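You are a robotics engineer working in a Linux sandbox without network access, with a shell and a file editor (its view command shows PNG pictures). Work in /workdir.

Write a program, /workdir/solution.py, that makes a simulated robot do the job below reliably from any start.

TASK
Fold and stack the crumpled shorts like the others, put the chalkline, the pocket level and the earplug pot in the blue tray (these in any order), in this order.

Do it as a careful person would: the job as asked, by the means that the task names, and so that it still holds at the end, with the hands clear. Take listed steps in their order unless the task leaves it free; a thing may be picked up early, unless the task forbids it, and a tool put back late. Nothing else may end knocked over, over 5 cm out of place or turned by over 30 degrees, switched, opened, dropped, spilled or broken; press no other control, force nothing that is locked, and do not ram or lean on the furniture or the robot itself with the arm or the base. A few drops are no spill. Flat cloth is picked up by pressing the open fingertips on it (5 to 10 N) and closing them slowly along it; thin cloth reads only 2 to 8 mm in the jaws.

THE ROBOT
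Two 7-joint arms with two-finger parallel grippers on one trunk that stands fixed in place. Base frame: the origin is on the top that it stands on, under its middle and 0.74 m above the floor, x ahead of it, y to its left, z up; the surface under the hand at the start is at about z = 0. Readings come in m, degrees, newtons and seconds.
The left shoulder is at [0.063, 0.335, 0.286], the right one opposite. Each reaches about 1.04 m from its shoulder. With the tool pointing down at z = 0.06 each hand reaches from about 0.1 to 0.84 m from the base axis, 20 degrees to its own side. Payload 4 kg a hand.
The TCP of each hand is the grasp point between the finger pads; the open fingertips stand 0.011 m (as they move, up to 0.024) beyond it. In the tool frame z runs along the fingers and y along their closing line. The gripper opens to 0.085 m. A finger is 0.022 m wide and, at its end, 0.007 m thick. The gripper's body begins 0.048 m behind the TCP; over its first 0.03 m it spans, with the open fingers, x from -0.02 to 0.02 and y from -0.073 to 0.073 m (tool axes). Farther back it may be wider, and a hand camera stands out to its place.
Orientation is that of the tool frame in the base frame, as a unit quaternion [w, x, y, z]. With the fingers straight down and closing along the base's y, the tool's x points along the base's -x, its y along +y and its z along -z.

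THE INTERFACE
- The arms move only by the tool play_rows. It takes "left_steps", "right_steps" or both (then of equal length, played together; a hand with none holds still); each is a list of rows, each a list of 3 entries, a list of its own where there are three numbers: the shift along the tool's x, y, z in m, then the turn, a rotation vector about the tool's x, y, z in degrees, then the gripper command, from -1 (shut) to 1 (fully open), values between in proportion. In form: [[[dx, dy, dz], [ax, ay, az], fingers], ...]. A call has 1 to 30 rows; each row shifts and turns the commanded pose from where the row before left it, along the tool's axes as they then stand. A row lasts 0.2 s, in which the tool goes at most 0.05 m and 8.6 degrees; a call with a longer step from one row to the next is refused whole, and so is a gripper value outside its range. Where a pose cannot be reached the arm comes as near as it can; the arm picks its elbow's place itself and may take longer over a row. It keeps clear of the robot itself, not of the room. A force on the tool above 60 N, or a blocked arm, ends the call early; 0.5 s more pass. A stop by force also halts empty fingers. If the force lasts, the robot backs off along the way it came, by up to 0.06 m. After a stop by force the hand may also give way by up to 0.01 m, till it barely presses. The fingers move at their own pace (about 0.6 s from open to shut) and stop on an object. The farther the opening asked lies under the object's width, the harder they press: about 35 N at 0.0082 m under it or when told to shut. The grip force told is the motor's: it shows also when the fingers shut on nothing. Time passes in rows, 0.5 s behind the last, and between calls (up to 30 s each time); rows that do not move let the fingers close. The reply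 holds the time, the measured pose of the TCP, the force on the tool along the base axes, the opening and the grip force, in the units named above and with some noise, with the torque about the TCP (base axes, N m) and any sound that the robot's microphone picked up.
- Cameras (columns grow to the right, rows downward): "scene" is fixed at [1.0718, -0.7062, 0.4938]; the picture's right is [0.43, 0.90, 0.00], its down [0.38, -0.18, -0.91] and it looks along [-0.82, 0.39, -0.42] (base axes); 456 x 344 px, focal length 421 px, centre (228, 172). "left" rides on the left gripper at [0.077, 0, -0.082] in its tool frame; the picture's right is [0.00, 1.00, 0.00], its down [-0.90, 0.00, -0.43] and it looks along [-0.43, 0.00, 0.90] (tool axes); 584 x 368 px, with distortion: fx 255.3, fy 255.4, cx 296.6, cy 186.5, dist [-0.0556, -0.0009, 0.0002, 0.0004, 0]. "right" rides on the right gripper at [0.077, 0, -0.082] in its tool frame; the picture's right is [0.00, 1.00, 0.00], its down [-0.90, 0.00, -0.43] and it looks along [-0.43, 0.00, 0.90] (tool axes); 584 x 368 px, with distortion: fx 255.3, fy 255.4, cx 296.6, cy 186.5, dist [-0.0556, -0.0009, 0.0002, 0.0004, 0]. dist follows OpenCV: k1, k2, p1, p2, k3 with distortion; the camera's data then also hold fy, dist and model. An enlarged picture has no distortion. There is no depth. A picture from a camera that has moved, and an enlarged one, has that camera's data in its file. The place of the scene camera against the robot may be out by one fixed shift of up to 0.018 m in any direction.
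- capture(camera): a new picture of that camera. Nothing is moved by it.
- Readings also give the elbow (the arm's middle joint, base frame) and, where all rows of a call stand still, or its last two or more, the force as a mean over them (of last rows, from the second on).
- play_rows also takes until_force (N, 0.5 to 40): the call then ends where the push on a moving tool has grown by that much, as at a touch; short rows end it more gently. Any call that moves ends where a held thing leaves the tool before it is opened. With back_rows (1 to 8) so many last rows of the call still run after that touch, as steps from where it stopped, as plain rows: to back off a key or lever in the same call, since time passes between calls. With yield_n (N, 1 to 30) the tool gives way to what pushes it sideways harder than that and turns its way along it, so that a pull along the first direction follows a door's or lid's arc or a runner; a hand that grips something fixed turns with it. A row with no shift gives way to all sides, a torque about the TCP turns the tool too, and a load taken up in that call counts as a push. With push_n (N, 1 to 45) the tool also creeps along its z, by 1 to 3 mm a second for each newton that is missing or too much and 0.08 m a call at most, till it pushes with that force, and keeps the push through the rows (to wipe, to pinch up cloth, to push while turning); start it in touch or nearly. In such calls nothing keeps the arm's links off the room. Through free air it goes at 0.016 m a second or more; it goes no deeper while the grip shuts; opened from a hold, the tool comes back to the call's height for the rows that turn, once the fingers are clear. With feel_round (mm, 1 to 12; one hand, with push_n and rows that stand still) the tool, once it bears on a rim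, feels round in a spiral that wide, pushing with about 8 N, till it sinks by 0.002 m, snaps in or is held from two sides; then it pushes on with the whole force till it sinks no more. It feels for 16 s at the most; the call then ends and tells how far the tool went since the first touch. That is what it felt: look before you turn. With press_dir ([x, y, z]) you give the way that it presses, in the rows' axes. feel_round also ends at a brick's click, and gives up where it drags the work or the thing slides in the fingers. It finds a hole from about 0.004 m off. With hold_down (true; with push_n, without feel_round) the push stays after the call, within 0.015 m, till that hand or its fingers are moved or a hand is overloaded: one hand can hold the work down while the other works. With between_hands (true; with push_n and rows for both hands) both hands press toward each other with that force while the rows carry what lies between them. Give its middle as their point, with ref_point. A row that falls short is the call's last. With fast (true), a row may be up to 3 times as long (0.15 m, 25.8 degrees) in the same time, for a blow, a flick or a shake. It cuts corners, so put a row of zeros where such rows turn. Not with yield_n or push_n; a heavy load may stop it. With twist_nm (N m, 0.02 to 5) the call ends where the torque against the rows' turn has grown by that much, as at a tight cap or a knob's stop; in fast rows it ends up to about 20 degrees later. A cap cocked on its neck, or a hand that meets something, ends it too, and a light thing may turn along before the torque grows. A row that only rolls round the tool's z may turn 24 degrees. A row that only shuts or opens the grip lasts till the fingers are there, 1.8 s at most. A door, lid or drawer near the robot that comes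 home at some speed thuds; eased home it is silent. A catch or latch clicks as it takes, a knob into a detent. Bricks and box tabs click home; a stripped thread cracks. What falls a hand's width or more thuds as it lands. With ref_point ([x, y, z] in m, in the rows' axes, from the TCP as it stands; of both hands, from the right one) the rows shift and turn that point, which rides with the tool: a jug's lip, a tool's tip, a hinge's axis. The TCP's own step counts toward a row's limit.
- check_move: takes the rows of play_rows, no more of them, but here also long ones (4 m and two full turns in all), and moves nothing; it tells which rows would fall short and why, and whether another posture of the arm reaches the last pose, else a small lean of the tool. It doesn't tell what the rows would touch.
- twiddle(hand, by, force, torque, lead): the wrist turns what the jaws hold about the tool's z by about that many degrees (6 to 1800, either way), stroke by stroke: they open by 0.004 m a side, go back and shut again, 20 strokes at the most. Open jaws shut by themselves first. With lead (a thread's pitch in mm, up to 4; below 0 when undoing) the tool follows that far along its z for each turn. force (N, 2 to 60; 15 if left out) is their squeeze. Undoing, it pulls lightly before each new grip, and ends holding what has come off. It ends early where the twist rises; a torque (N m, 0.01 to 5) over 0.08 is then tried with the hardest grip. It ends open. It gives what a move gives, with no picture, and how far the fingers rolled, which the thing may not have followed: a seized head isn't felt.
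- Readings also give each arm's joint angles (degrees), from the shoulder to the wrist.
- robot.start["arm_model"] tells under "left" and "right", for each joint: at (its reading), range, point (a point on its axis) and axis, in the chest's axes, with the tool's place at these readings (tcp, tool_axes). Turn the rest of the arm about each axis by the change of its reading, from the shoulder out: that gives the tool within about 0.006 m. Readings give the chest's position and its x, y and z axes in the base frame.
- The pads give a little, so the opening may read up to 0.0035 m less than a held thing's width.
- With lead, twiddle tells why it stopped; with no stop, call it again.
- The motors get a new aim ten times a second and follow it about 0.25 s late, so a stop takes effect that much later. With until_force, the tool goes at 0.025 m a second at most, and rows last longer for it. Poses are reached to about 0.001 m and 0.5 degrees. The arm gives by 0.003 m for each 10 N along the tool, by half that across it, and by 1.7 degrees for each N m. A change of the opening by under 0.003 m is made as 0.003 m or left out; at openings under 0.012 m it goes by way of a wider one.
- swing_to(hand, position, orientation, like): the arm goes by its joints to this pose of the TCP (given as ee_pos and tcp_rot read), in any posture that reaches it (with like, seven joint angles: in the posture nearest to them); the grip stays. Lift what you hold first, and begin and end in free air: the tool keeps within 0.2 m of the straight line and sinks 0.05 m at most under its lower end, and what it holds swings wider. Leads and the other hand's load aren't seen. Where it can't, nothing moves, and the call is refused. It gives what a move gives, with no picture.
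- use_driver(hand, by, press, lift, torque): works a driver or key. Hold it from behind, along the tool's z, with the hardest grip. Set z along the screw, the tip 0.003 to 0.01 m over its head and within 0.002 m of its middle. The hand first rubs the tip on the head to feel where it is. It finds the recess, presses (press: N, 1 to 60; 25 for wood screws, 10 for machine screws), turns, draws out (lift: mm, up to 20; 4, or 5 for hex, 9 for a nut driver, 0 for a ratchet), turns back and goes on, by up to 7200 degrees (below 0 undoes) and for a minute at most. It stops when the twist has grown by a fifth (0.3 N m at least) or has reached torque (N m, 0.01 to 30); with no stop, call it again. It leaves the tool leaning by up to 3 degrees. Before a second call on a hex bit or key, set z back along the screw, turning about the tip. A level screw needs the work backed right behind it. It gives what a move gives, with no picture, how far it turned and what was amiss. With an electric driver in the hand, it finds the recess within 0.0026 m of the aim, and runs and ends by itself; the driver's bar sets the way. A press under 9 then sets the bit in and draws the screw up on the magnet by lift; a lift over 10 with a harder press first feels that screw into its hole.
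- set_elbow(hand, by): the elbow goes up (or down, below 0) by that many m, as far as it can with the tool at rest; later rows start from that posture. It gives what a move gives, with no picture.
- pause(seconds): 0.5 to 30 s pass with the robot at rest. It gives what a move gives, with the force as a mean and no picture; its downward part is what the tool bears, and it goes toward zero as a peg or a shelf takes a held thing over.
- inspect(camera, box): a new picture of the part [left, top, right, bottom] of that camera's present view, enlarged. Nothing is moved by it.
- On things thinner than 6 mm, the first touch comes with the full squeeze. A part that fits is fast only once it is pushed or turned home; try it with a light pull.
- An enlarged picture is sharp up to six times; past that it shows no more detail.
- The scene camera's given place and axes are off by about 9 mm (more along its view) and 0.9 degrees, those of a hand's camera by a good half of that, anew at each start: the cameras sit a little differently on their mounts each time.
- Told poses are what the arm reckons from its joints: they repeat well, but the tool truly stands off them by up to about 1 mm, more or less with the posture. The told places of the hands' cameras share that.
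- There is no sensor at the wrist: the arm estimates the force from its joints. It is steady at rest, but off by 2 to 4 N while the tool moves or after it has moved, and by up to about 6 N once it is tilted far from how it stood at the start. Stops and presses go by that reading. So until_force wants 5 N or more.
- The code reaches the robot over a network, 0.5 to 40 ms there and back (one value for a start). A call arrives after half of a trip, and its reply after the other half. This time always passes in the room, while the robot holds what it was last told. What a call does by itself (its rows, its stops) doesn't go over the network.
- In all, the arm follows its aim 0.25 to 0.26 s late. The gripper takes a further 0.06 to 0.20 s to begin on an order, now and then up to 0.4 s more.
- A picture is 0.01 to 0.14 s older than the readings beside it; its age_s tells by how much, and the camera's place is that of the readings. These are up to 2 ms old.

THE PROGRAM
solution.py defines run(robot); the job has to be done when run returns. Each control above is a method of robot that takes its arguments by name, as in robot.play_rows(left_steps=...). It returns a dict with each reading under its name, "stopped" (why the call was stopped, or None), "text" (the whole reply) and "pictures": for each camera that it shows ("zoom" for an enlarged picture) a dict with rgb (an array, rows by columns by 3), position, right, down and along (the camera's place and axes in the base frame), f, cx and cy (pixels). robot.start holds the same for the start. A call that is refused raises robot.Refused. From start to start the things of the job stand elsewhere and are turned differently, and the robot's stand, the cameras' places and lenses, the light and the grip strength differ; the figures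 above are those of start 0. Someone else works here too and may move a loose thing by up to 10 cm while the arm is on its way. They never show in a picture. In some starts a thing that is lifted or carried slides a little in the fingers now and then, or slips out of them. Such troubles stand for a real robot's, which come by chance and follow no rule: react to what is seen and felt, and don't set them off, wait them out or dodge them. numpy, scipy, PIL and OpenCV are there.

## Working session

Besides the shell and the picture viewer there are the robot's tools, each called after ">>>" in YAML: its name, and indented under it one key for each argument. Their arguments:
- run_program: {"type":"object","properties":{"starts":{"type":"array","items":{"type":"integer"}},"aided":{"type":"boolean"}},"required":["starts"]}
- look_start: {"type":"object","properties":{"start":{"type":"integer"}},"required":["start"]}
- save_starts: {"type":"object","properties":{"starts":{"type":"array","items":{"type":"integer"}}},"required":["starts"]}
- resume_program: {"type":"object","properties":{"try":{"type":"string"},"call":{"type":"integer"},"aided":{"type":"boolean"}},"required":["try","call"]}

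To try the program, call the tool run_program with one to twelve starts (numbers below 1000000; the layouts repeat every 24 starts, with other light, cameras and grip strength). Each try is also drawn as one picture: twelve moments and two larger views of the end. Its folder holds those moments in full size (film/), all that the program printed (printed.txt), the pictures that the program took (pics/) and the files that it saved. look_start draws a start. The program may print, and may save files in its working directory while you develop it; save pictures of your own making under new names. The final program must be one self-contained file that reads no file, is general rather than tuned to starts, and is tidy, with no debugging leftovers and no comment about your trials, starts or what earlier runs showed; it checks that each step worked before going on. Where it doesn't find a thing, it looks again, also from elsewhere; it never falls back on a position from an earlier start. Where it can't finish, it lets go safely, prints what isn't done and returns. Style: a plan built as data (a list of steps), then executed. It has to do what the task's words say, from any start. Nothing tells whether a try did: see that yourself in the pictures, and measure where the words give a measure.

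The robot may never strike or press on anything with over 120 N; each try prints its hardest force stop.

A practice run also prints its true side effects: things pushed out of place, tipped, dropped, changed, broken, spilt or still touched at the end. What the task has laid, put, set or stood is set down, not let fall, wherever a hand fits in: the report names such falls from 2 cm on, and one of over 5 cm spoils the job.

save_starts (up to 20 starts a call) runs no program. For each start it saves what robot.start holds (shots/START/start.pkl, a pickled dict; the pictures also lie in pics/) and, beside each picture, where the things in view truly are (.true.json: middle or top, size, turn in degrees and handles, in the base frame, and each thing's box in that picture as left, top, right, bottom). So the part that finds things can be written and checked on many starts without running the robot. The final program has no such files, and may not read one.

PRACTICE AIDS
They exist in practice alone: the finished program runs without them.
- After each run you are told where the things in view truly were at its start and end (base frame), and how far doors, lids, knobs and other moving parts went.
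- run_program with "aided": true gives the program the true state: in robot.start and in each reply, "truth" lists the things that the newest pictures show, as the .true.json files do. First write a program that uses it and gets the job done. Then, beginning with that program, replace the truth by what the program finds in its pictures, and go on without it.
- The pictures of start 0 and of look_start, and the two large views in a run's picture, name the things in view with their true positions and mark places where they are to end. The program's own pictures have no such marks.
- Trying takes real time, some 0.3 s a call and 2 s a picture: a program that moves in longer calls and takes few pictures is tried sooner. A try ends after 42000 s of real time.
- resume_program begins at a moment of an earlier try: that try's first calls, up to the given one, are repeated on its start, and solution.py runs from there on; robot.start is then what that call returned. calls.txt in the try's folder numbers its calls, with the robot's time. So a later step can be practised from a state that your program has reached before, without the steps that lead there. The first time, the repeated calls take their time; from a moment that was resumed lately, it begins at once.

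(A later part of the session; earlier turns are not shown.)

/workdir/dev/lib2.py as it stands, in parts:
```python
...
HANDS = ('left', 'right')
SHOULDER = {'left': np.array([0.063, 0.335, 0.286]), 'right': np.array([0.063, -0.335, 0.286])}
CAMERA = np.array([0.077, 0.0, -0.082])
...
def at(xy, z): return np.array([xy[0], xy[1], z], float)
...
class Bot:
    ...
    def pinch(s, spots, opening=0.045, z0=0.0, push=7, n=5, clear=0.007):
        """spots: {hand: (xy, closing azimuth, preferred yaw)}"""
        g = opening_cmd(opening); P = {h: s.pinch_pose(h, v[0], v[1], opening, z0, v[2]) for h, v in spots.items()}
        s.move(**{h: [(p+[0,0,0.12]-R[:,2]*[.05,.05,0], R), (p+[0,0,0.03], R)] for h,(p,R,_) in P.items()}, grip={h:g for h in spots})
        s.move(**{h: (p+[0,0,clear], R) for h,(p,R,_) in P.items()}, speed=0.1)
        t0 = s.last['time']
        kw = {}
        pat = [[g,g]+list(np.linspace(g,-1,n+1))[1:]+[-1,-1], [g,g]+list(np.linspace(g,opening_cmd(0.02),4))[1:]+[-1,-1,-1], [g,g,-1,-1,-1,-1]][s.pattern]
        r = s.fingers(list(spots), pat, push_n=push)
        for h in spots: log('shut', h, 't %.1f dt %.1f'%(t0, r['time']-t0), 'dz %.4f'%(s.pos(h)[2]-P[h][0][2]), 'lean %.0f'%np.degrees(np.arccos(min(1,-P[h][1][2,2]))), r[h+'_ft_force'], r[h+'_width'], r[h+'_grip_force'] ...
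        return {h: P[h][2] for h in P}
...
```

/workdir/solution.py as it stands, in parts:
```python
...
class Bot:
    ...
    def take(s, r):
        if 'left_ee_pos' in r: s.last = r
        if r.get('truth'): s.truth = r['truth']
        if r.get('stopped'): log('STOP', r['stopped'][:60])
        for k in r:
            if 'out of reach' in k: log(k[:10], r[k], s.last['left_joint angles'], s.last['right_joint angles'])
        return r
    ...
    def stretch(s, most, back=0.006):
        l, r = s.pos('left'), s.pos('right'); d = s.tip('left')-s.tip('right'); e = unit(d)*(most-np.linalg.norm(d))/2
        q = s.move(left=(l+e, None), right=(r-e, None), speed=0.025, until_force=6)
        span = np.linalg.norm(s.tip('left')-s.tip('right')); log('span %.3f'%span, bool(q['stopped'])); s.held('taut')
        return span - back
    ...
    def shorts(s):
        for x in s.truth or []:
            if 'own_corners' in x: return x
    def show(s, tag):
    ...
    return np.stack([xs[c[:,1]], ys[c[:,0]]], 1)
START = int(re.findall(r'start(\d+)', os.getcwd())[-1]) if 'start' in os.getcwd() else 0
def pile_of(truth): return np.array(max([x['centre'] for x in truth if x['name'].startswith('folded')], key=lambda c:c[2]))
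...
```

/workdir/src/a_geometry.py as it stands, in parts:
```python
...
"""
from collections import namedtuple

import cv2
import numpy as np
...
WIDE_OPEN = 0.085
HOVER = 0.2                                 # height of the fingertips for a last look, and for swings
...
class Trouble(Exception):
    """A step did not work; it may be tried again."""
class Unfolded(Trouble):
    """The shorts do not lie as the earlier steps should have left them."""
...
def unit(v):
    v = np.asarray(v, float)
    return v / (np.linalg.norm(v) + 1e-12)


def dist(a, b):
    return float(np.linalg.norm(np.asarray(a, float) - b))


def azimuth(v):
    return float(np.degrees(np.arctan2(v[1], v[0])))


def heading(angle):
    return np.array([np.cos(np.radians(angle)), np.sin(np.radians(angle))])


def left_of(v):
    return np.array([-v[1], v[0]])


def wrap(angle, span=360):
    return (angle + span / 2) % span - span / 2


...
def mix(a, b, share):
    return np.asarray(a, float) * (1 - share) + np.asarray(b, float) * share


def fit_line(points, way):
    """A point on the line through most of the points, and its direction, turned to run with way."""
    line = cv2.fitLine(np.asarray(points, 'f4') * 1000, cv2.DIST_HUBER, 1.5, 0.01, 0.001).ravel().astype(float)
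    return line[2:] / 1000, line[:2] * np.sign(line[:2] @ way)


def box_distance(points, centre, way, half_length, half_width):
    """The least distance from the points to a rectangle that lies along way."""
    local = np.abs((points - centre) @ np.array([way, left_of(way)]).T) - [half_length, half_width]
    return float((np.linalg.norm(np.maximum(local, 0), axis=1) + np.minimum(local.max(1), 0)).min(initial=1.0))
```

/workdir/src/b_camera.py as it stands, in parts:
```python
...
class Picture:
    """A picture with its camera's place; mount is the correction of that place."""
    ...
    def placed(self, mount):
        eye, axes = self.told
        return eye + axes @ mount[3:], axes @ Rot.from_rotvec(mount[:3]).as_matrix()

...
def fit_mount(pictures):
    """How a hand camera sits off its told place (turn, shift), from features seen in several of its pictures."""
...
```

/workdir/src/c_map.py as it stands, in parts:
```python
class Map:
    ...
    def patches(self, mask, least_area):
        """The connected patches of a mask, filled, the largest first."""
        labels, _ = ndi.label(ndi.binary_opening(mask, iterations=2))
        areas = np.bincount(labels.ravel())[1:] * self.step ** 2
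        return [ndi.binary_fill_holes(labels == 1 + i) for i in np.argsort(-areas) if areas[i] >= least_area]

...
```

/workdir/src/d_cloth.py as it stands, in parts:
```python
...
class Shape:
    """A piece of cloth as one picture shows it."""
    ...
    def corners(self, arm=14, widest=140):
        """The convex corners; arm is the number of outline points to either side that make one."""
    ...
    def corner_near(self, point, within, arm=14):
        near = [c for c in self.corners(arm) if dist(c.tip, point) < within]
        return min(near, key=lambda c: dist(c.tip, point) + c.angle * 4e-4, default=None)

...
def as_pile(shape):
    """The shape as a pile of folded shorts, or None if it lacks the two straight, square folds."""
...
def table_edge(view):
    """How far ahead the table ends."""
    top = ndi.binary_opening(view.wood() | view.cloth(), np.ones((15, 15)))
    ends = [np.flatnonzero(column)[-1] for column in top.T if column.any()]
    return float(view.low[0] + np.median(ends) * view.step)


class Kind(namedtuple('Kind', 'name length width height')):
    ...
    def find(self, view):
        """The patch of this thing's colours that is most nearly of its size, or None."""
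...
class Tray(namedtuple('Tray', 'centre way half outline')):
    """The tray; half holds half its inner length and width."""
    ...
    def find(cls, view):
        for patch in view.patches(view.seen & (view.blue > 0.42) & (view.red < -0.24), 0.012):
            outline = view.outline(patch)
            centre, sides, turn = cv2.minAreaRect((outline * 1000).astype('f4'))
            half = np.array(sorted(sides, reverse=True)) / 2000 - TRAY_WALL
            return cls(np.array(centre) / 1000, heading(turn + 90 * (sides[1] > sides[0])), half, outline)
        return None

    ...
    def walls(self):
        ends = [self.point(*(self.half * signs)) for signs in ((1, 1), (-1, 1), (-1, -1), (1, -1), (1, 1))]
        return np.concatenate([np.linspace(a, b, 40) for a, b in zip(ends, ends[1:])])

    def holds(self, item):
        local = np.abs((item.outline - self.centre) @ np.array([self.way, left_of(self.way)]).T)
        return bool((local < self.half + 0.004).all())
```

```bash
cd /workdir; cat > src/e_arms.py <<'E'


# ---------------------------------------------------------------- the arms

Pose = namedtuple('Pose', 'tcp axes yaw')           # yaw: the direction in which the camera stands out
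UPPER_ARM, FOREARM, WRIST = 0.421, 0.314, 0.31


def tool_axes(yaw, lean=(0, 0)):
    """The tool's axes with the fingers down, then leaned so that they point toward +x and +y by these angles."""
    tilt = Rot.from_rotvec([lean[1], -lean[0], 0], degrees=True)
    return (tilt * Rot.from_euler('z', yaw, degrees=True)).as_matrix() @ np.diag([1.0, -1.0, -1.0])


def fingertip(opening):
    """How far the fingertips stand beyond the TCP."""
    return float(np.interp(opening, [0.025, 0.04, 0.06, 0.085], [0.024, 0.0228, 0.019, 0.011]))


def outward(hand, point):
    return azimuth(np.asarray(point[:2]) - SHOULDER[hand][:2])


def reaches(hand, pose):
    wrist = pose.tcp - WRIST * pose.axes[:, 2] - SHOULDER[hand]
    span = np.linalg.norm(wrist)
    if not 0.285 < span < 0.712:
        return False
    along = (UPPER_ARM ** 2 - FOREARM ** 2 + span ** 2) / (2 * span)
    up = unit([0, 0, 1] - wrist * wrist[2] / span ** 2)
    elbow = along * wrist / span + np.sqrt(UPPER_ARM ** 2 - along ** 2) * up
    return unit(wrist - elbow) @ pose.axes[:, 2] > np.cos(np.radians(104))


def pose_at(hand, tip, yaw, lean=(0, 0), opening=0.0):
    axes = tool_axes(yaw, lean)
    return Pose(np.asarray(tip, float) - fingertip(opening) * axes[:, 2], axes, yaw)


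def reach_to(hand, tip, yaw, lean=(0, 0), way=None, opening=0.0):
    """The pose with the fingertips at tip, leaned further (along way, else outward) only as far as it must be."""
    way = heading(outward(hand, tip)) if way is None else way
    for more in sorted(range(-60, 100), key=abs):
        pose = pose_at(hand, tip, yaw, lean + way * more, opening)
        if reaches(hand, pose):
            return pose
    raise Trouble(f'the {hand} hand cannot reach {np.round(tip, 2)}')


def yaws_across(hand, point, closing):
    """The yaws within the wrist's range at which the fingers close along the direction closing."""
    out = outward(hand, point)
    return [out + turn for turn in (wrap(closing + side - out) for side in (90, -90)) if abs(turn) < 155]


class Arms:
    def __init__(self, robot):
        self.robot, self.readings = robot, robot.start
        self.opening = dict.fromkeys(HANDS, WIDE_OPEN)
        self.yaw = dict.fromkeys(HANDS, 0.0)
        self.mount = {hand: np.zeros(6) for hand in HANDS}

    def call(self, control, **arguments):
        reply = getattr(self.robot, control)(**arguments)
        if 'left_ee_pos' in reply:
            self.readings = reply
        return reply

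    def pose(self, hand):
        w, x, y, z = self.readings[hand + '_tcp_rot']
        return Pose(np.array(self.readings[hand + '_ee_pos'], float), Rot.from_quat([x, y, z, w]).as_matrix(),
                    self.yaw[hand])

    def tip(self, hand):
        pose = self.pose(hand)
        return pose.tcp + fingertip(self.width(hand)) * pose.axes[:, 2]

    def width(self, hand):
        return self.readings[hand + '_width']

    def row(self, hand, shift=(0.0, 0.0, 0.0), turn=(0.0, 0.0, 0.0)):
        return [list(map(float, shift)), list(map(float, turn)), 2 * float(self.opening[hand]) / WIDE_OPEN - 1]

    def play(self, rows, **options):
        """Plays the rows of each hand. True if they ended at a touch that was asked for."""
        for first in range(0, len(next(iter(rows.values()))), 30):
            steps = {hand + '_steps': rows[hand][first:first + 30] for hand in rows}
            stopped = self.call('play_rows', **steps, **options)['stopped']
            if stopped and 'until_force' in options and 'force' in stopped:
                return True
            if stopped:
                raise Trouble(stopped)
        return False

    def move(self, paths, speed=0.22, **options):
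        """Takes each hand through its list of poses, all hands in step. True if it ended at a touch."""
        paths = {hand: [self.pose(hand), *poses] for hand, poses in paths.items()}
        places = {hand: np.array([p.tcp for p in poses]) for hand, poses in paths.items()}
        turns = {hand: Rot.from_matrix([p.axes for p in poses]) for hand, poses in paths.items()}
        needs = [np.linalg.norm(np.diff(p, axis=0), axis=1) / (0.2 * speed) for p in places.values()]
        needs += [np.degrees((r[:-1].inv() * r[1:]).magnitude()) / 8.2 for r in turns.values()]
        knots = np.r_[0, np.cumsum(np.max(needs, 0) + 1e-4)]
        times = np.linspace(0, knots[-1], int(np.ceil(knots[-1])) + 1)
        rows = {}
        for hand in paths:
            place = np.stack([np.interp(times, knots, c) for c in places[hand].T], 1)
            turn = Slerp(knots, turns[hand])(times)
            back = turn[:-1].inv()
            steps = zip(back.apply(np.diff(place, axis=0)), (back * turn[1:]).as_rotvec(degrees=True))
            rows[hand] = [self.row(hand, *step) for step in steps]
            self.yaw[hand] = paths[hand][-1].yaw
        touched = self.play(rows, **options)
        for hand in paths:
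            if not touched and dist(self.pose(hand).tcp, places[hand][-1]) > 0.025:
                raise Trouble(f'the {hand} arm fell short')
        return touched

    def route(self, hand, stops):
        """Poses that take the fingertips from where they are through the stops, each a (point, yaw)."""
        stops = [(self.tip(hand), self.yaw[hand]), *stops]
        return [reach_to(hand, mix(a, b, share), float(mix(yaw_a, yaw_b, share)))
                for (a, yaw_a), (b, yaw_b) in zip(stops, stops[1:]) for share in (0.25, 0.5, 0.75, 1)]

    def shifted(self, hand, by):
        pose = self.pose(hand)
        return pose._replace(tcp=pose.tcp + by)

    def fingers(self, hands, opening, rows=2):
        self.opening.update(dict.fromkeys(hands, opening))
        self.play({hand: [self.row(hand)] * rows for hand in hands})

    def withdraw(self, hands, height=HOVER):
        """Draws empty hands back along their fingers and up to a height, and opens them."""
        paths = {}
        for hand in hands:
            back = self.shifted(hand, [0, 0, 0.03] - 0.04 * self.pose(hand).axes[:, 2])
            tip = back.tcp + 0.024 * back.axes[:, 2]
            paths[hand] = [back, reach_to(hand, at(tip, max(height, tip[2])), back.yaw)]
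        self.move(paths)
        self.fingers(hands, WIDE_OPEN)

    def swing(self, hand, pose):
        """Goes through free air to a pose, with the elbow up and the joints well within their ranges."""
        side = 1 if hand == 'right' else -1
        out = outward(hand, pose.tcp - WRIST * pose.axes[:, 2])
        x, y, z, w = Rot.from_matrix(pose.axes).as_quat().tolist()
        like = [side * out, 30, 0, 80, 0, 70, side * float(np.clip(wrap(pose.yaw - out), -170, 170))]
        reply = self.call('swing_to', hand=hand, position=pose.tcp.tolist(), orientation=[w, x, y, z], like=like)
        self.yaw[hand] = pose.yaw
        if reply['stopped']:
            raise Trouble(reply['stopped'])

    def picture(self, hand):
        return Picture(self.call('capture', camera=hand)['pictures'][hand], self.mount[hand])

    def look(self, hand, place, height, yaws=(0, 40, -40, 80, -80, 130, -130), tilts=(10, 0, 22)):
        """A picture from above a place; tilt is the angle by which the camera looks back toward its hand."""
        for yaw in yaws:
            for tilt in tilts:
                axes = tool_axes(yaw, heading(yaw) * (CAMERA_TILT - tilt))
                pose = Pose(at(place, height) - axes @ CAMERA, axes, yaw)
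                if reaches(hand, pose) and abs(wrap(yaw - outward(hand, place))) < 150:
                    try:
                        self.swing(hand, pose)
                    except self.robot.Refused:
                        continue
                    return self.picture(hand)
        raise Trouble(f'the {hand} camera cannot get over {np.round(place, 2)}')
E
cat > src/f_job.py <<'E'


# ---------------------------------------------------------------- the job's state, and looking

# Views that calibrate a hand's camera: distance from the middle of its side of the table, yaw, slant.
SURVEY = [(0.45, 70, 5), (0.60, 0, 20), (0.45, -70, 5), (0.36, 0, -18), (0.66, 0, 8)]
SIDE_MIDDLE = {'left': np.array([0.5, 0.17, 0.0]), 'right': np.array([0.5, -0.52, 0.0])}
ASIDE = {'left': ([0.42, 0.52, 0.30], 0), 'right': ([0.42, -0.58, 0.30], 0)}


class Job:
    """What has been seen so far, and the looking that keeps it up to date."""

    def __init__(self, robot):
        self.arms = Arms(robot)
        self.pile = self.tray = self.edge = None
        self.shorts_at = None           # the middle of the shorts
        self.lane = None                # y of the line along which they are spread
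        self.held_last = None           # where the corner by which they last hung was let go
        self.waist_corner = None        # the waist's outer corner once they are folded lengthwise
        self.hangs = 0
        self.items = {}

    def step_aside(self, hand):
        pose = reach_to(hand, *ASIDE[hand])
        if dist(self.arms.pose(hand).tcp, pose.tcp) > 0.03:
            self.arms.swing(hand, pose)

    def shapes(self, picture, z, centre, reach):
        """The pieces of cloth round a place, apart from the pile, the largest first."""
        view = Map(picture, z, np.asarray(centre) - reach, np.asarray(centre) + reach)
        cloth = view.cloth() & ~view.inside(self.pile.outline, 0.008)
        return [Shape(view, patch) for patch in view.patches(cloth, 0.002)]

    def see_shorts(self, height=0.6, back=0.02):
        """The shorts from above; where they are not wholly in view, it looks again from elsewhere."""
        self.step_aside('left')
        place = self.shorts_at
        for _ in range(3):
            picture = self.arms.look('right', place - [back, 0], height, tilts=(11, 0, 22))
            shapes = [s for s in self.shapes(picture, 0.006, place, 0.5) if s.area > 0.02]
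            if shapes:
                place = self.shorts_at = shapes[0].middle
                if shapes[0].whole:
                    return shapes[0]
            height, back = min(height + 0.1, 0.64), back + 0.02
        raise Unfolded('the shorts are not wholly in view')

    def see_corner(self, hand, corner, arm=14):
        """The corner once more, from where the hand hovers over it."""
        for shape in self.shapes(self.arms.picture(hand), 0.005, corner.tip, 0.14):
            seen = shape.corner_near(corner.tip, 0.02, arm)
            if seen:
                return corner._replace(tip=seen.tip)
        return None

    def see_pile(self):
        """The pile from above."""
        middle = self.pile.outline.mean(0)
        for shift, height in ((0.0, 0.45), (-0.05, 0.55)):
            picture = self.arms.look('left', middle + [shift, -0.03], height)
            piles = find_piles(picture)
            if piles:
                self.pile = min(piles, key=lambda p: dist(p.corner, self.pile.corner))
                return picture
        raise Trouble('the pile is not seen')


def find_piles(picture):
    view = Map(picture, 0.026, [0.1, -0.6], [0.9, 0.8])
    piles = [as_pile(Shape(view, patch)) for patch in view.patches(view.cloth(), 0.04)]
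    return [pile for pile in piles if pile]


def find_things(picture):
    view = Map(picture, 0.026, [0.03, -0.5], [0.6, 0.6])
    found = {kind: kind.find(view) for kind in KINDS}
    return {kind: item for kind, item in found.items() if item}


def survey(job):
    """Calibrates both cameras and finds the pile, the shorts, the table's edge and room to spread the shorts."""
    arms, pictures = job.arms, {hand: [] for hand in HANDS}
    for hand in HANDS:
        for distance, yaw, slant in SURVEY:
            tilt = Rot.from_euler('y', -slant, degrees=True).as_matrix()
            axes = tilt @ tool_axes(yaw, heading(yaw) * CAMERA_TILT)
            arms.swing(hand, Pose(SIDE_MIDDLE[hand] + distance * tilt[:, 2] - axes @ CAMERA, axes, yaw))
            pictures[hand].append(arms.picture(hand))
        arms.mount[hand] = fit_mount(pictures[hand])
        for picture in pictures[hand]:
            picture.eye, picture.axes = picture.placed(arms.mount[hand])
        job.step_aside(hand)
    piles = [pile for picture in pictures['left'][::-1] + pictures['right'][::-1] for pile in find_piles(picture)]
    if not piles:
        raise Trouble('no pile of folded shorts is seen')
    job.pile = piles[0]
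    job.edge = table_edge(Map(job.see_pile(), 0.0, job.pile.corner - 0.2, job.pile.corner + 0.25))
    shapes = [s for picture in pictures['right'] for s in job.shapes(picture, 0.03, SIDE_MIDDLE['right'][:2], 0.5)]
    if not shapes:
        raise Trouble('no crumpled shorts are seen')
    job.shorts_at = max(shapes, key=lambda s: s.area).middle
    job.items = find_things(arms.look('left', job.pile.corner - [0.38, -0.05], 0.5))
    job.lane = job.pile.corner[1] - WAIST / 2 - FLARE - 0.035
    for item in job.items.values():
        down_the_legs = np.clip((item.outline[:, 0] - (job.edge - 0.5)) / LENGTH, 0, 1)
        job.lane = min(job.lane, float(np.min(item.outline[:, 1] - WAIST / 2 - FLARE * down_the_legs - 0.008)))
E
cat > src/g_fold.py <<'E'


# ---------------------------------------------------------------- folding

Pinch = namedtuple('Pinch', 'place closing yaw opening roll', defaults=(0.04, 0.0))
# For each time that the shorts are hung by one corner: where the way into the cloth from that corner is turned to.
TWISTS = [215, -30, 180, -150, 250, 0]
# Ways to take up all four layers at the open side: closing against the length, opening, depth from the edge, roll.
SIDE_PINCHES = [(90, 0.06, 0.022, 6), (0, 0.07, 0.028, 0), (45, 0.07, 0.03, 4)]


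def corner_pinch(hand, corner, yaw):
    """Closes along the corner's middle line, one finger on the table and one on the cloth."""
    place, closing = corner.tip + 0.012 * corner.inward, azimuth(corner.inward)
    return Pinch(place, closing, min(yaws_across(hand, place, closing), key=lambda y: abs(y - yaw)))


def pinch_pose(hand, pinch, height):
    """The pose of a pinch with the lowest edge of the open fingers at a height."""
    lean = heading(pinch.closing) * -pinch.roll
    pose = reach_to(hand, at(pinch.place, 0.005), pinch.yaw, lean, heading(pinch.yaw), pinch.opening)
    sag = np.abs(pose.axes[2, :2]) @ [0.011, pinch.opening / 2 + 0.007]
    return pose._replace(tcp=pose.tcp + [0, 0, height + sag - 0.005])


def hover(job, pinches):
    for hand, pinch in pinches.items():
        job.arms.swing(hand, reach_to(hand, at(pinch.place, HOVER), pinch.yaw, opening=WIDE_OPEN))


def take_up(job, pinches, surface=0.0, push=7):
    """Presses the open fingertips on the cloth and shuts them along it."""
    arms = job.arms
    arms.opening.update({hand: pinch.opening for hand, pinch in pinches.items()})
    arms.move({hand: [pinch_pose(hand, p, surface + z) for z in (0.08, 0.03)] for hand, p in pinches.items()})
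    arms.move({hand: [pinch_pose(hand, p, surface + 0.008)] for hand, p in pinches.items()}, speed=0.1)
    rows = {hand: [arms.row(hand, (1e-4 * way, 0, 0)) for way in (1, -1)] for hand in pinches}
    arms.opening.update(dict.fromkeys(pinches, 0.0))
    arms.play({hand: rows[hand] + [arms.row(hand, (1e-4 * way, 0, 0)) for way in (1, -1, 1, -1)] for hand in pinches},
              push_n=push)
    check_hold(job, pinches)


def check_hold(job, hands):
    for hand in hands:
        if job.arms.width(hand) < 0.0008:
            raise Trouble(f'the {hand} hand holds no cloth')


def take_corners(job, corners, yaws, arm=14):
    """Hovers over corners, makes sure that they are still there and pinches them."""
    hover(job, {hand: corner_pinch(hand, corner, yaws[hand]) for hand, corner in corners.items()})
    seen = {hand: job.see_corner(hand, corner, arm) for hand, corner in corners.items()}
    if None in seen.values():
        raise Trouble('a corner of the shorts is no longer where it was seen')
    take_up(job, {hand: corner_pinch(hand, corner, yaws[hand]) for hand, corner in seen.items()})


def carry(job, stops, speed=0.2):
    """Carries pinched cloth through each hand's stops."""
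    job.arms.move({hand: job.arms.route(hand, stops[hand]) for hand in stops}, speed)
    check_hold(job, stops)


def release(job, hands):
    job.arms.fingers(hands, 0.035, rows=3)
    job.arms.withdraw(hands)


def draw_taut(job, most):
    """Moves the hands apart till the cloth between them pulls, and gives their distance."""
    arms = job.arms
    apart = arms.tip('left') - arms.tip('right')
    more = unit(apart) * (most - np.linalg.norm(apart)) / 2
    arms.move({'left': [arms.shifted('left', more)], 'right': [arms.shifted('right', -more)]}, 0.025, until_force=6)
    check_hold(job, HANDS)
    return dist(arms.tip('left'), arms.tip('right'))


def corner_to_hang_by(job, shorts):
    """The squarest corner that lies on the table, which is where two views agree; or the one held before."""
    if job.hangs % 2 and (again := shorts.corner_near(job.held_last, 0.07)):
        return again, 14
    height = min(0.17 + 1.35 * shorts.radius, 0.6)
    first, second = (job.see_shorts(height, back).corners(10) for back in (0.0, 0.1))
    if not first or not second:
        raise Trouble('the shorts show no corner')
    other = [c for c in first if job.held_last is None or dist(c.tip, job.held_last) > 0.07] or first
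    return min(other, key=lambda c: abs(c.angle - 90) + 2000 * min(dist(c.tip, d.tip) for d in second)), 10


def hang_out(job, shorts):
    """Lifts the shorts by one corner till they hang free, turns them and trails them onto the table."""
    arms, x = job.arms, job.edge - 0.24
    corner, arm = corner_to_hang_by(job, shorts)
    take_corners(job, {'right': corner}, {'right': azimuth(corner.inward) - 90}, arm)
    top = [x, job.lane - 0.325, 0.66]
    yaw = arms.yaw['right'] + TWISTS[job.hangs % len(TWISTS)] - azimuth(corner.inward)
    yaw = outward('right', top) + np.clip(wrap(yaw - outward('right', top) - 20) + 20, -163, 163)
    job.hangs += 1
    job.held_last = np.array([x, job.lane + 0.235])
    job.shorts_at = np.array([x, job.lane - 0.06])
    carry(job, {'right': [(arms.tip('right') + [-0.02, 0.02, 0.15], arms.yaw['right']), (top, yaw),
                          ([x, job.lane - 0.145, 0.31], yaw), ([x, job.lane + 0.175, 0.05], yaw),
                          (at(job.held_last, 0.012), yaw)]}, speed=0.24)
    release(job, ['right'])


def free_waistband(job):
    for _ in TWISTS:
        shorts = job.see_shorts()
        if shorts.waist():
            return
        hang_out(job, shorts)
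    raise Trouble('the waistband does not come free')


def spread(job):
    """Hangs the shorts by both waist corners and draws them flat over the table's edge. The right hand holds on."""
    arms = job.arms
    waist = job.see_shorts().waist()
    if not waist:
        raise Unfolded('the waistband does not lie free')
    job.step_aside('right')
    take_corners(job, dict(zip(HANDS, waist)), {'left': -40, 'right': -100})
    side = {'left': 0.5, 'right': -0.5}
    job.shorts_at = np.array([job.edge - 0.25, job.lane])
    carry(job, {hand: [(arms.tip(hand) + [0, 0, 0.1], arms.yaw[hand]),
                       ([job.edge - 0.1, job.lane + side[hand] * 0.3, 0.52], -90)] for hand in HANDS}, speed=0.24)
    span = min(draw_taut(job, WAIST + 0.01), WAIST - 0.01) - 0.006
    path = [(0.05, 0.48, 0), (0.06, 0.12, 0), (-0.05, 0.07, 40), (-0.47, 0.012, 90)]
    carry(job, {hand: [([job.edge + x, job.lane + side[hand] * span, z], -90 - side[hand] * turn)
                       for x, z, turn in path] for hand in HANDS})
    if span < WAIST - 0.055:
        raise Unfolded('the hands did not hold the ends of the waistband')


def join_waist_corners(job):
    """Lets go of the left waist corner and lays the right one on it."""
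    arms = job.arms
    if arms.opening['right'] > 0:
        raise Unfolded('the waistband has been let go')
    inward = heading(-45)
    corner = Corner(arms.tip('left')[:2] - 0.028 * inward, inward, 90, 0)
    release(job, ['left'])
    corner = job.see_corner('left', corner) or corner
    job.waist_corner = corner.tip
    job.step_aside('left')
    lay_corner(job, 'right', corner.tip + 0.022 * inward, 90, 0.1)


def lay_corner(job, hand, goal, turn, height):
    """Carries a pinched corner in a low arc to a goal, turning it on the way, and lets it go."""
    start, yaw = job.arms.tip(hand), job.arms.yaw[hand]
    carry(job, {hand: [(at(mix(start[:2], goal, share), z), yaw + turn * share)
                       for share, z in ((0.28, height), (0.7, height + 0.01), (1, 0.017))]})
    release(job, [hand])


def hem_corners(job, shorts):
    """The outer hem corners of the leg that lies underneath and of the one that swings out on top."""
    waist = job.waist_corner
    lower = shorts.corner_near(waist + [LENGTH, FLARE], 0.09)
    ends = [c for c in shorts.corners(14, 125) if SIDE - 0.08 < dist(c.tip, waist) < SIDE + 0.05]
    upper = min(ends, key=lambda c: azimuth(c.tip - waist), default=None)
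    if not lower or not upper or not any(abs(dist(c.tip, upper.tip) - HEM) < 0.04 for c in ends):
        raise Unfolded('the legs do not lie flat')
    return lower, upper


def join_hems(job):
    """Lays the hem corner of the upper leg on that of the lower one."""
    lower, upper = hem_corners(job, job.see_shorts())
    turn = wrap(azimuth(lower.inward) + 180 - azimuth(upper.inward))
    take_corners(job, {'right': upper}, {'right': 30})
    job.shorts_at = job.waist_corner + [LENGTH / 2, -0.05]
    lay_corner(job, 'right', lower.tip + 0.012 * lower.inward, turn, 0.12)


def measure_half(job, shorts):
    """The way down the legs, and the two ends of the line where the lengthwise fold is to be folded across."""
    outline, waist = shorts.outline, job.waist_corner
    outer, inner = (shorts.corner_near(waist - [0, y], 0.06) for y in (0, WAIST / 2))
    if not outer or not inner or not 0.088 < shorts.area < 0.135:
        raise Unfolded('the shorts do not lie folded lengthwise')
    point, way = fit_line(np.roll(outline, -inner.index, 0)[10:130], [1, 0])
    along, across = ((outline - point) @ np.array([way, left_of(way)]).T).T
    along -= np.percentile(along[(across > 0.02) & (across < 0.16) & (along < 0)], 30)
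    if not (LENGTH - 0.04 < along.max() < LENGTH + 0.04 and 0.24 < np.ptp(across) < 0.33):
        raise Unfolded('the lengthwise fold is not of the right size')
    line = np.flatnonzero(np.abs(along - CROSS_FOLD) < 0.004)
    return way, outline[line[np.argmin(across[line])]], outline[line[np.argmax(across[line])]]


def stack(job):
    """Lifts the half-folded shorts at the cross fold and lays them on the pile, legs under and waist on top."""
    arms = job.arms
    job.step_aside('right')
    job.see_pile()
    for against, opening, depth, roll in SIDE_PINCHES:
        way, closed_end, open_end = measure_half(job, job.see_shorts())
        across = left_of(way)
        pinches = {}
        for hand, place, closing, yaw, more in (
                ('left', open_end - depth * across, azimuth(way) - against, -45, (opening, roll)),
                ('right', closed_end + 0.02 * across, azimuth(way), -90, (0.05, 0))):
            yaw = min(yaws_across(hand, place, closing), key=lambda y: abs(y - yaw + 1))
            pinches[hand] = Pinch(place, closing, yaw, *more)
        hover(job, dict(reversed(pinches.items())))
        take_up(job, pinches, surface=0.004)
        if arms.width('left') > 0.0048:
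            break
        release(job, HANDS)
    else:
        raise Trouble('not all layers come up at the open side')
    lay_on_pile(job, azimuth(way), (arms.tip('right')[:2] - closed_end) @ across)


def lay_on_pile(job, lay, margin):
    """Lays the shorts, held at the cross fold, on the pile; margin is from the right hand to the centre fold."""
    arms, pile = job.arms, job.pile
    top = 2 * FOLDED_THICKNESS
    offsets = {'right': margin, 'left': margin + dist(arms.tip('left'), arms.tip('right'))}
    path = [(0.28, 0.31), (0.275, 0.245), (0.23, 0.175), (0.05, 0.03), (0.015, 0.016)]
    stops = {}
    for hand in HANDS:
        end = pile.corner + left_of(pile.away) * offsets[hand]
        yaw = arms.yaw[hand] + azimuth(pile.away) - lay
        stops[hand] = [(arms.tip(hand) + [0, 0, 0.3], arms.yaw[hand])]
        stops[hand] += [(at(end - pile.away * short, top + z), yaw) for short, z in path]
    carry(job, {hand: stops[hand][:2] for hand in HANDS})
    carry(job, {hand: stops[hand][2:] for hand in HANDS}, speed=0.15)
    release(job, HANDS)


def check_stack(job):
    job.step_aside('right')
    job.arms.look('left', job.pile.outline.mean(0) + [0, -0.03], 0.45)
E
cat > src/h_things.py <<'E'


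# ---------------------------------------------------------------- the small things

Transfer = namedtuple('Transfer', 'hand pitch pick_yaw goal place_yaw')
SPARE = 0.008                   # between each open finger and the thing
FINGER_DEPTH = 0.012            # room that a finger takes behind its pad


def look_at_things(job, place, height):
    """A picture from above a place near the robot, by whichever hand gets there."""
    for hand in sorted(HANDS, key=lambda h: dist(SHOULDER[h][:2], place) + 0.1 * (h == 'right')):
        job.step_aside(HANDS[hand == 'left'])
        try:
            return job.arms.look(hand, place, height)
        except Trouble:
            continue
    raise Trouble(f'no camera gets over {np.round(place, 2)}')


def see_item(job, kind):
    """The thing from straight above. It is sought where it was last seen, then all round."""
    behind_pile = job.pile.corner - [0.42, -0.05]
    places = [job.items[kind].centre] * (kind in job.items) + [behind_pile + [0, y] for y in (0, -0.25, 0.25)]
    for place in places:
        for height in (0.42, 0.32, 0.32):
            found = find_things(look_at_things(job, place, height))
            job.items.update(found)
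            if kind not in found:
                break
            if dist(found[kind].centre, place) < 0.02:
                return found[kind]
            place = found[kind].centre
    raise Trouble(f'the {kind.name} is not seen')


def see_tray(job):
    """The tray from straight above, and the things that this picture shows."""
    place = job.tray.centre if job.tray else job.pile.corner - [0.41, -0.18]
    for height in (0.42, 0.5, 0.42, 0.5):
        picture = look_at_things(job, place, height)
        tray = Tray.find(Map(picture, TRAY_RIM, place - 0.4, place + 0.4))
        if tray and dist(tray.centre, place) < 0.03:
            found = find_things(picture)
            job.tray = tray
            job.items.update(found)
            return found
        place = tray.centre if tray else place + [0.03, -0.12]
    raise Trouble('the tray is not seen')


def finger_room(obstacles, centre, way, kind):
    return box_distance(obstacles, centre, way, 0.012, kind.width / 2 + SPARE + FINGER_DEPTH)


def workable(hand, place, yaw, pitch):
    """Whether the hand can go down to a place and up again at this yaw and pitch, its wrist clear of the trunk."""
    poses = [pose_at(hand, at(place, z), yaw, heading(yaw) * pitch) for z in (0.01, 0.13)]
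    behind = [poses[0].tcp + poses[0].axes @ point for point in ([0, 0, -0.06], CAMERA, [0, 0, -WRIST])]
    return (all(reaches(hand, pose) for pose in poses)
            and all(dist(point[:2], post) > 0.115 for point in behind for post in ([0, 0], [0.06, 0.33], [0.06, -0.33])))


def plan_transfers(job, kind, item):
    """Ways to take a thing to a free place in the tray, the best first. The thing keeps its tilt."""
    tray = job.tray
    others = np.concatenate([np.zeros((0, 2))] + [i.outline for k, i in job.items.items() if k != kind])
    around, inside = np.concatenate([others, tray.outline]), np.concatenate([others, tray.walls()])
    if item.way is None:
        ways = [heading(a) for a in range(0, 180, 30)]
    else:
        ways = [item.way] if kind.length > kind.width else [item.way, left_of(item.way)]
    goals = []
    for way in (tray.way, left_of(tray.way)):
        for along in np.arange(-0.06, 0.061, 0.005):
            for across in np.arange(-0.045, 0.046, 0.005):
                goal = tray.point(along, across)
                room = min(finger_room(inside, goal, way, kind) + 0.002,
                           box_distance(inside, goal, way, kind.length / 2, kind.width / 2))
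                goals.append((100 * min(room, 0.008) + 3 * np.hypot(along, across), goal, way))
    goals = sorted(goals, key=lambda g: -g[0])[:40]
    plans = []
    for hand in HANDS:
        for pitch in (0, 10, -10, 18, -18, 26, -26):
            picks = [(100 * min(finger_room(around, item.centre, way, kind), 0.008), yaw) for way in ways
                     for yaw in yaws_across(hand, item.centre, azimuth(way) + 90) if workable(hand, item.centre, yaw, pitch)]
            drops = [(score, goal, yaw) for score, goal, way in goals
                     for yaw in yaws_across(hand, goal, azimuth(way) + 90) if workable(hand, goal, yaw, pitch)]
            options = [(room + score - abs(pitch) / 80 - abs(place_yaw - yaw) / 2000, Transfer(hand, pitch, yaw, goal, place_yaw))
                       for room, yaw in picks for score, goal, place_yaw in drops]
            plans += sorted(options, key=lambda o: -o[0])[:1]
    return [plan for _, plan in sorted(plans, key=lambda p: -p[0])]


def grasp_pose(plan, place, yaw, z, opening):
    return pose_at(plan.hand, at(place, z), yaw, heading(yaw) * plan.pitch, opening)


def pick(job, kind, item, plan):
    """Goes down round the thing till the fingertips touch what it lies on, grips it lightly and lifts it."""
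    arms, hand, opening = job.arms, plan.hand, kind.width + 2 * SPARE
    arms.move({hand: [grasp_pose(plan, item.centre, plan.pick_yaw, 0.085, WIDE_OPEN)]})
    seen = kind.find(Map(arms.picture(hand), 0.006 + 0.8 * kind.height, item.centre - 0.12, item.centre + 0.12, 0.0015))
    if not seen or dist(seen.centre, item.centre) > 0.016:
        raise Trouble(f'the {kind.name} has been moved')
    arms.fingers([hand], opening)
    arms.move({hand: [grasp_pose(plan, item.centre, plan.pick_yaw, 0.06, opening)]})
    arms.move({hand: [grasp_pose(plan, item.centre, plan.pick_yaw, 0.0, opening)]}, 0.025, until_force=6)
    if arms.tip(hand)[2] > 0.019:
        raise Trouble(f'a finger came down on something beside or on the {kind.name}')
    arms.move({hand: [arms.shifted(hand, [0, 0, 0.003 + fingertip(kind.width) - fingertip(opening)])]})
    for opening in np.arange(kind.width + 0.001, kind.width - 0.016, -0.0035):
        arms.fingers([hand], opening)
        if arms.readings[hand + '_grip_force'] > 12:
            break
    else:
        raise Trouble(f'the {kind.name} is not between the fingers')
    arms.move({hand: [arms.shifted(hand, [0, 0, 0.11])]}, 0.12)


def place_in_tray(job, kind, plan):
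    arms, hand, start = job.arms, plan.hand, job.arms.tip(plan.hand)
    arms.move({hand: [grasp_pose(plan, mix(start[:2], plan.goal, share), float(mix(plan.pick_yaw, plan.place_yaw, share)),
                                 start[2], kind.width) for share in np.linspace(0, 1, 9)[1:]]}, 0.15)
    if arms.readings[hand + '_grip_force'] < 5:
        raise Trouble(f'the {kind.name} has slipped out')
    arms.move({hand: [grasp_pose(plan, plan.goal, plan.place_yaw, 0.075, kind.width)]}, 0.12)
    arms.move({hand: [grasp_pose(plan, plan.goal, plan.place_yaw, TRAY_FLOOR - 0.006, kind.width)]}, 0.025, until_force=6)
    arms.fingers([hand], arms.width(hand) + 0.012)
    arms.move({hand: [arms.shifted(hand, [0, 0, 0.09])]}, 0.12)
    arms.withdraw([hand])


def stow(job, kind):
    """Puts a thing in the tray and sees that it lies there."""
    for _ in range(3):
        found = see_tray(job)
        if kind in found and job.tray.holds(found[kind]):
            return
        item = see_item(job, kind)
        for plan in plan_transfers(job, kind, item):
            job.step_aside(HANDS[plan.hand == 'left'])
            try:
                job.arms.swing(plan.hand, grasp_pose(plan, item.centre, plan.pick_yaw, 0.13, WIDE_OPEN))
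            except job.arms.robot.Refused:
                continue
            pick(job, kind, item, plan)
            place_in_tray(job, kind, plan)
            break
        else:
            raise Trouble(f'no hand can take the {kind.name} to the tray')
    raise Trouble(f'the {kind.name} does not stay in the tray')


def stand_clear(job):
    for hand in HANDS:
        job.step_aside(hand)
E
cat > src/i_plan.py <<'E'


# ---------------------------------------------------------------- the plan

Step = namedtuple('Step', 'name action arguments', defaults=((),))
FOLDING = [
    Step('free the waistband of the crumpled shorts', free_waistband),
    Step('spread the shorts', spread),
    Step('lay waist corner on waist corner', join_waist_corners),
    Step('lay hem on hem', join_hems),
    Step('fold the shorts across, onto the pile', stack),
    Step('see that they lie like the others', check_stack),
]
PLAN = [
    Step('look over the table', survey),
    *FOLDING,
    *[Step(f'put the {kind.name} in the blue tray', stow, (kind,)) for kind in KINDS],
    Step('take the hands clear', stand_clear),
]
TRIES = 3                       # of one step in a row
FRESH_STARTS = 3                # of the folding as a whole


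def let_go(job):
    """Lowers whatever is held till it rests, opens the hands and raises them."""
    arms = job.arms
    low = [hand for hand in HANDS if arms.opening[hand] < WIDE_OPEN or arms.tip(hand)[2] < 0.12]
    holding = [hand for hand in low if arms.readings[hand + '_grip_force'] > 5 and arms.width(hand) > 0.0008]
    for action in (
            lambda: holding and arms.move({h: arms.route(h, [(at(arms.tip(h), min(arms.tip(h)[2], 0.09)), arms.yaw[h])])
                                           for h in holding}, 0.15),
            lambda: holding and arms.move({h: [arms.shifted(h, [0, 0, 0.012 - arms.tip(h)[2]])] for h in holding},
                                          0.025, until_force=6),
            lambda: [arms.fingers([h], min(max(arms.width(h) + 0.012, 0.035), WIDE_OPEN), 3) for h in low],
            lambda: low and arms.withdraw(low),
            lambda: low and arms.fingers(low, WIDE_OPEN)):
        try:
            action()
        except (Trouble, arms.robot.Refused):
            continue


def run(robot):
    job = Job(robot)
    index = tries = fresh_starts = 0
    while index < len(PLAN):
        step = PLAN[index]
        try:
            step.action(job, *step.arguments)
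            index, tries = index + 1, 0
        except (Trouble, robot.Refused) as trouble:
            let_go(job)
            tries += 1
            if step in FOLDING and (isinstance(trouble, Unfolded) or tries == TRIES) and fresh_starts < FRESH_STARTS:
                index, tries, fresh_starts = PLAN.index(FOLDING[0]), 0, fresh_starts + 1
            elif tries == TRIES:
                print(f'Stopped: {trouble}. Not done: ' + '; '.join(s.name for s in PLAN[index:]) + '.')
                return
E
```

```text
(no output)
```

```bash
cd /workdir; python3 - <<'E'
def sub(f,a,b):
    s=open(f).read(); assert a in s,(f,a); open(f,'w').write(s.replace(a,b))
sub('src/g_fold.py','heading(pinch.closing) * -pinch.roll','heading(pinch.closing) * pinch.roll')
sub('src/e_arms.py','''def pose_at(hand, tip, yaw, lean=(0, 0), opening=0.0):
    axes = tool_axes(yaw, lean)
    return Pose(np.asarray(tip, float) - fingertip(opening) * axes[:, 2], axes, yaw)''','''def pose_at(tip, yaw, lean=(0, 0), opening=0.0, back=0.0):
    """The pose with the fingertips at tip, or so far back from it along the fingers."""
    axes = tool_axes(yaw, lean)
    return Pose(np.asarray(tip, float) - (fingertip(opening) + back) * axes[:, 2], axes, yaw)''')
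sub('src/e_arms.py','way=None, opening=0.0):\n    """The pose with the fingertips at tip, leaned','way=None, opening=0.0, back=0.0):\n    """Like pose_at, but leaned')
sub('src/e_arms.py','pose_at(hand, tip, yaw, lean + way * more, opening)','pose_at(tip, yaw, lean + way * more, opening, back)')
sub('src/g_fold.py','reach_to(hand, at(pinch.place, HOVER), pinch.yaw, opening=WIDE_OPEN)','reach_to(hand, at(pinch.place, 0.0), pinch.yaw, opening=WIDE_OPEN, back=HOVER)')
sub('src/h_things.py','pose_at(hand, at(place, z), yaw, heading(yaw) * pitch)','pose_at(at(place, z), yaw, heading(yaw) * pitch)')
sub('src/h_things.py','pose_at(plan.hand, at(place, z), yaw, heading(yaw) * plan.pitch, opening)','reach_to(plan.hand, at(place, z), yaw, heading(yaw) * plan.pitch, opening=opening)')
s=open('src/h_things.py').read()
a=s.index('def place_in_tray'); b=s.index('def stow')
s=s[:a]+'''def lower_at(job, kind, plan, place, yaw):
    """Carries the thing over a place and lowers it till it rests. True if it then is as low as it should be."""
    arms, hand = job.arms, plan.hand
    start, start_yaw = arms.tip(hand), arms.yaw[hand]
    arms.move({hand: [grasp_pose(plan, mix(start[:2], place, share), float(mix(start_yaw, yaw, share)), start[2], kind.width)
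                      for share in np.linspace(0, 1, 9)[1:]]}, 0.15)
    if arms.readings[hand + '_grip_force'] < 5:
        raise Trouble(f'the {kind.name} has slipped out')
    arms.move({hand: [grasp_pose(plan, place, yaw, 0.08, kind.width)]}, 0.12)
    arms.move({hand: [grasp_pose(plan, place, yaw, 0.0, kind.width)]}, 0.025, until_force=6)
    return arms.tip(hand)[2] < TRAY_FLOOR + 0.022


def set_down(job, kind, item, plan):
    """Sets the thing down in the tray; if something is in the way there, back where it was."""
    arms, hand = job.arms, plan.hand
    if not lower_at(job, kind, plan, plan.goal, plan.place_yaw):
        arms.move({hand: [arms.shifted(hand, [0, 0, 0.125 - arms.tip(hand)[2]])]}, 0.12)
        lower_at(job, kind, plan, item.centre, plan.pick_yaw)
    arms.fingers([hand], min(arms.width(hand) + 0.012, WIDE_OPEN))
    arms.move({hand: [arms.shifted(hand, [0, 0, 0.09])]}, 0.12)
    arms.withdraw([hand])


'''+s[b:].replace('place_in_tray(job, kind, plan)','set_down(job, kind, item, plan)')
open('src/h_things.py','w').write(s)
s=open('src/i_plan.py').read()
a=s.index('def let_go'); b=s.index('def run')
s=s[:a]+'''def lower_load(job):
    """Lowers a held thing where it is, and trails held cloth onto the free part of the table."""
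    arms = job.arms
    holding = [hand for hand in HANDS if arms.readings[hand + '_grip_force'] > 5 and arms.width(hand) > 0.0008]
    tips = {hand: arms.tip(hand) for hand in holding}
    if any(arms.width(hand) > 0.02 for hand in holding):
        arms.move({hand: [arms.shifted(hand, [0, 0, -tips[hand][2]])] for hand in holding}, 0.025, until_force=6)
    elif any(tip[2] > 0.06 for tip in tips.values()):
        shift = job.lane - np.mean([tip[1] for tip in tips.values()])
        job.shorts_at = np.array([job.edge - 0.25, job.lane])
        carry(job, {hand: [(point, arms.yaw[hand]) for point in
                           (at(tip, max(tip[2], 0.35)), [job.edge - 0.12, tip[1] + shift, 0.35],
                            [job.edge - 0.38, tip[1] + shift, 0.015])] for hand, tip in tips.items()})


def let_go(job):
    """Sets down whatever is held, opens the hands and raises them."""
    arms = job.arms
    with suppress(Trouble, arms.robot.Refused):
        lower_load(job)
    for hand in HANDS:
        if arms.opening[hand] < WIDE_OPEN or arms.tip(hand)[2] < 0.12:
            with suppress(Trouble, arms.robot.Refused):
                arms.fingers([hand], float(np.clip(arms.width(hand) + 0.012, 0.035, WIDE_OPEN)), rows=3)
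                arms.withdraw([hand])
            with suppress(Trouble, arms.robot.Refused):
                arms.fingers([hand], WIDE_OPEN)


'''+s[b:]
open('src/i_plan.py','w').write(s)
sub('src/a_geometry.py','from collections import namedtuple\n','from collections import namedtuple\nfrom contextlib import suppress\n')
E
ls runs/008_start2/pics | head -8; head -c 900 runs/008_start2/pics/$(ls runs/008_start2/pics | grep right.json | tail -1); head -12 runs/008_start2/calls.txt; df -h . | tail -1
cat > dev/wrap.py <<'E'


# ======== development wrapper
import os, re, pickle, time, traceback
np.set_printoptions(precision=3, suppress=True, linewidth=250)
START = int(re.findall(r'start(\d+)', os.getcwd())[-1]) if 'start' in os.getcwd() else 0
DEV = dict(t=0.0, step='', n=0, job=None, pics=[], truth=None)
def log(*a):
    with open('log.txt', 'a') as f: print('%5.1f' % DEV['t'], *a, file=f)
class Proxy:
    def __init__(s, r): s.r = r; s.start = {k: v for k, v in r.start.items() if k != 'truth'}; s.Refused = r.Refused
    def __getattr__(s, name):
        def f(**kw):
            try: q = getattr(s.r, name)(**kw)
            except s.Refused as e: log('REFUSED', name, str(e)[:120], np.round(kw.get('position', []), 2)); raise
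            DEV['n'] += 1; DEV['t'] = q.get('time', DEV['t'])
            if q.get('stopped') and 'until_force' not in kw: log('STOP', name, q['stopped'][:90])
            for k in q:
                if 'out of reach' in k: log(k[:10], str(q[k])[:90], q['left_joint angles' if k[0] == 'l' else 'right_joint angles'])
                elif 'sound' in k or 'hear' in k: log(k, q[k])
            if name == 'capture':
                cam = kw['camera']; p = dict(q['pictures'][cam]); p['rgb'] = cv2.imencode('.png', p['rgb'])[1]
                os.makedirs('p', exist_ok=True); i = len(DEV['pics']); DEV['pics'].append(0)
                who = [x.name for x in traceback.extract_stack() if x.name in WHO]
                tag = '%03d_%s_%s' % (i, cam, '-'.join(who[-2:]))
                pickle.dump((p, q.get('truth'), DEV['job'].arms.mount.get(cam, np.zeros(6)), DEV['n']), open(f'p/{tag}.pkl', 'wb'))
                x = [x for x in q.get('truth') or [] if 'own_corners' in x]
                if x and who and who[-1] in ('see_shorts', 'check_stack', 'carry'): log(tag, '#%d' % DEV['n'], x[0]['own_corners'], x[0]['neck'], x[0]['top_z'])
                if x and who and 'check_stack' in who: log('rect', x[0]['corners'])
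            return {k: v for k, v in q.items() if k != 'truth'}
        return f
WHO = {'survey', 'see_pile', 'see_shorts', 'see_corner', 'corner_to_hang_by', 'free_waistband', 'spread', 'join_waist_corners', 'join_hems', 'stack', 'check_stack', 'see_tray', 'see_item', 'pick', 'carry', 'hang_out', 'lay_on_pile', 'lay_corner'}
def _wrap(name, after):
    g = globals(); f = g[name]
    def w(*a, **k):
        try: r = f(*a, **k)
        except Trouble as e: log(name, 'raised', e); raise
        after(r, *a, **k); return r
    w.__code__ = w.__code__.replace(co_name=name); g[name] = w
def _hands(job, hands): return [(h[0], job.arms.tip(h).round(3).tolist(), round(job.arms.yaw[h]), job.arms.width(h), job.arms.readings[h + '_grip_force']) for h in hands]
_wrap('take_up', lambda r, job, p, **k: log('took', _hands(job, p), [(q.opening, round(q.closing), q.roll) for q in p.values()]))
_wrap('draw_taut', lambda r, job, m: log('span %.3f' % r))
def _carried(r, job, stops, *a, **k):
    log('carried', _hands(job, stops), [job.arms.readings[h + '_joint angles'][:3] for h in stops])
    if len(stops) == 2: job.arms.call('capture', camera='scene')
_wrap('carry', _carried)
_wrap('hem_corners', lambda r, *a: log('hems', [(c.tip, round(azimuth(c.inward))) for c in r]))
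_wrap('measure_half', lambda r, job, s: log('half', round(azimuth(r[0]), 1), r[1], r[2], 'area %.3f' % s.area))
_wrap('pick', lambda r, job, kind, item, plan: log('picked', kind.name, item.centre, plan[:3], plan.goal, round(plan.place_yaw), _hands(job, [plan.hand])))
_wrap('lower_at', lambda r, job, kind, plan, *a: log('lowered', r, _hands(job, [plan.hand])))
def _step(s):
    def act(job, *a):
        DEV['job'] = job; log('==', s.name, '#%d' % DEV['n'])
        try: s.action(job, *a)
        except (Trouble, job.arms.robot.Refused) as e: log('!!', type(e).__name__, e); raise
        if s.action is survey: log('pile', job.pile.corner, 'edge %.3f lane %.3f' % (job.edge, job.lane), 'shorts', job.shorts_at, {k.name: i.centre for k, i in job.items.items()})
    return s._replace(action=act)
_run = run
def run(robot):
    global PLAN, FOLDING
    configure()
    new = {s.name: _step(s) for s in PLAN}
    PLAN = [new[s.name] for s in PLAN]; FOLDING = [new[s.name] for s in FOLDING if s.name in new]
    t0 = time.time()
    try: _run(Proxy(robot))
    except Exception: log(traceback.format_exc())
    log('end, real %d s' % (time.time() - t0))
E
cat > dev/build.sh <<'E'
#!/bin/sh
# build.sh [config.py] : dev build with wrapper, or final build without
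cd /workdir
if [ -n "$1" ]; then cat src/*.py dev/wrap.py $1 > solution.py; else cat src/*.py > solution.py; fi
python3 -c "import solution" && wc -l solution.py
E
chmod +x dev/build.sh
cat > dev/c_things.py <<'E'
def configure():
    global PLAN
    PLAN = [s for s in PLAN if s not in FOLDING]
E
dev/build.sh dev/c_things.py; python3 -m pyflakes solution.py 2>&1 | head
```

```text
000_left.json
000_left.png
000_right.json
000_right.png
000_scene.json
000_scene.png
005_right.json
005_right.png
{"position": [0.6802, 0.1292, 0.2321], "right": [0.1176, -0.9414, 0.3161], "down": [-0.9926, -0.1208, 0.0096], "along": [0.0291, -0.3149, -0.9487], "f": 255.3, "cx": 296.6, "cy": 186.5, "fy": 255.4, "dist": [-0.0556, -0.0009, 0.0002, 0.0004, 0], "model": "radial", "age_s": 0.03}1 5.7 s swing_to
2 11.7 s swing_to
3 11.7 s capture
4 14.2 s play_rows
5 15.1 s play_rows
6 22.5 s play_rows
7 29.0 s play_rows
8 31.7 s play_rows
9 33.2 s play_rows
10 34.4 s play_rows
11 37.4 s play_rows
12 37.4 s capture
/dev/vda        252G  2.2G   79G   3% /
1201 solution.py
python3.13: No module named pyflakes
```

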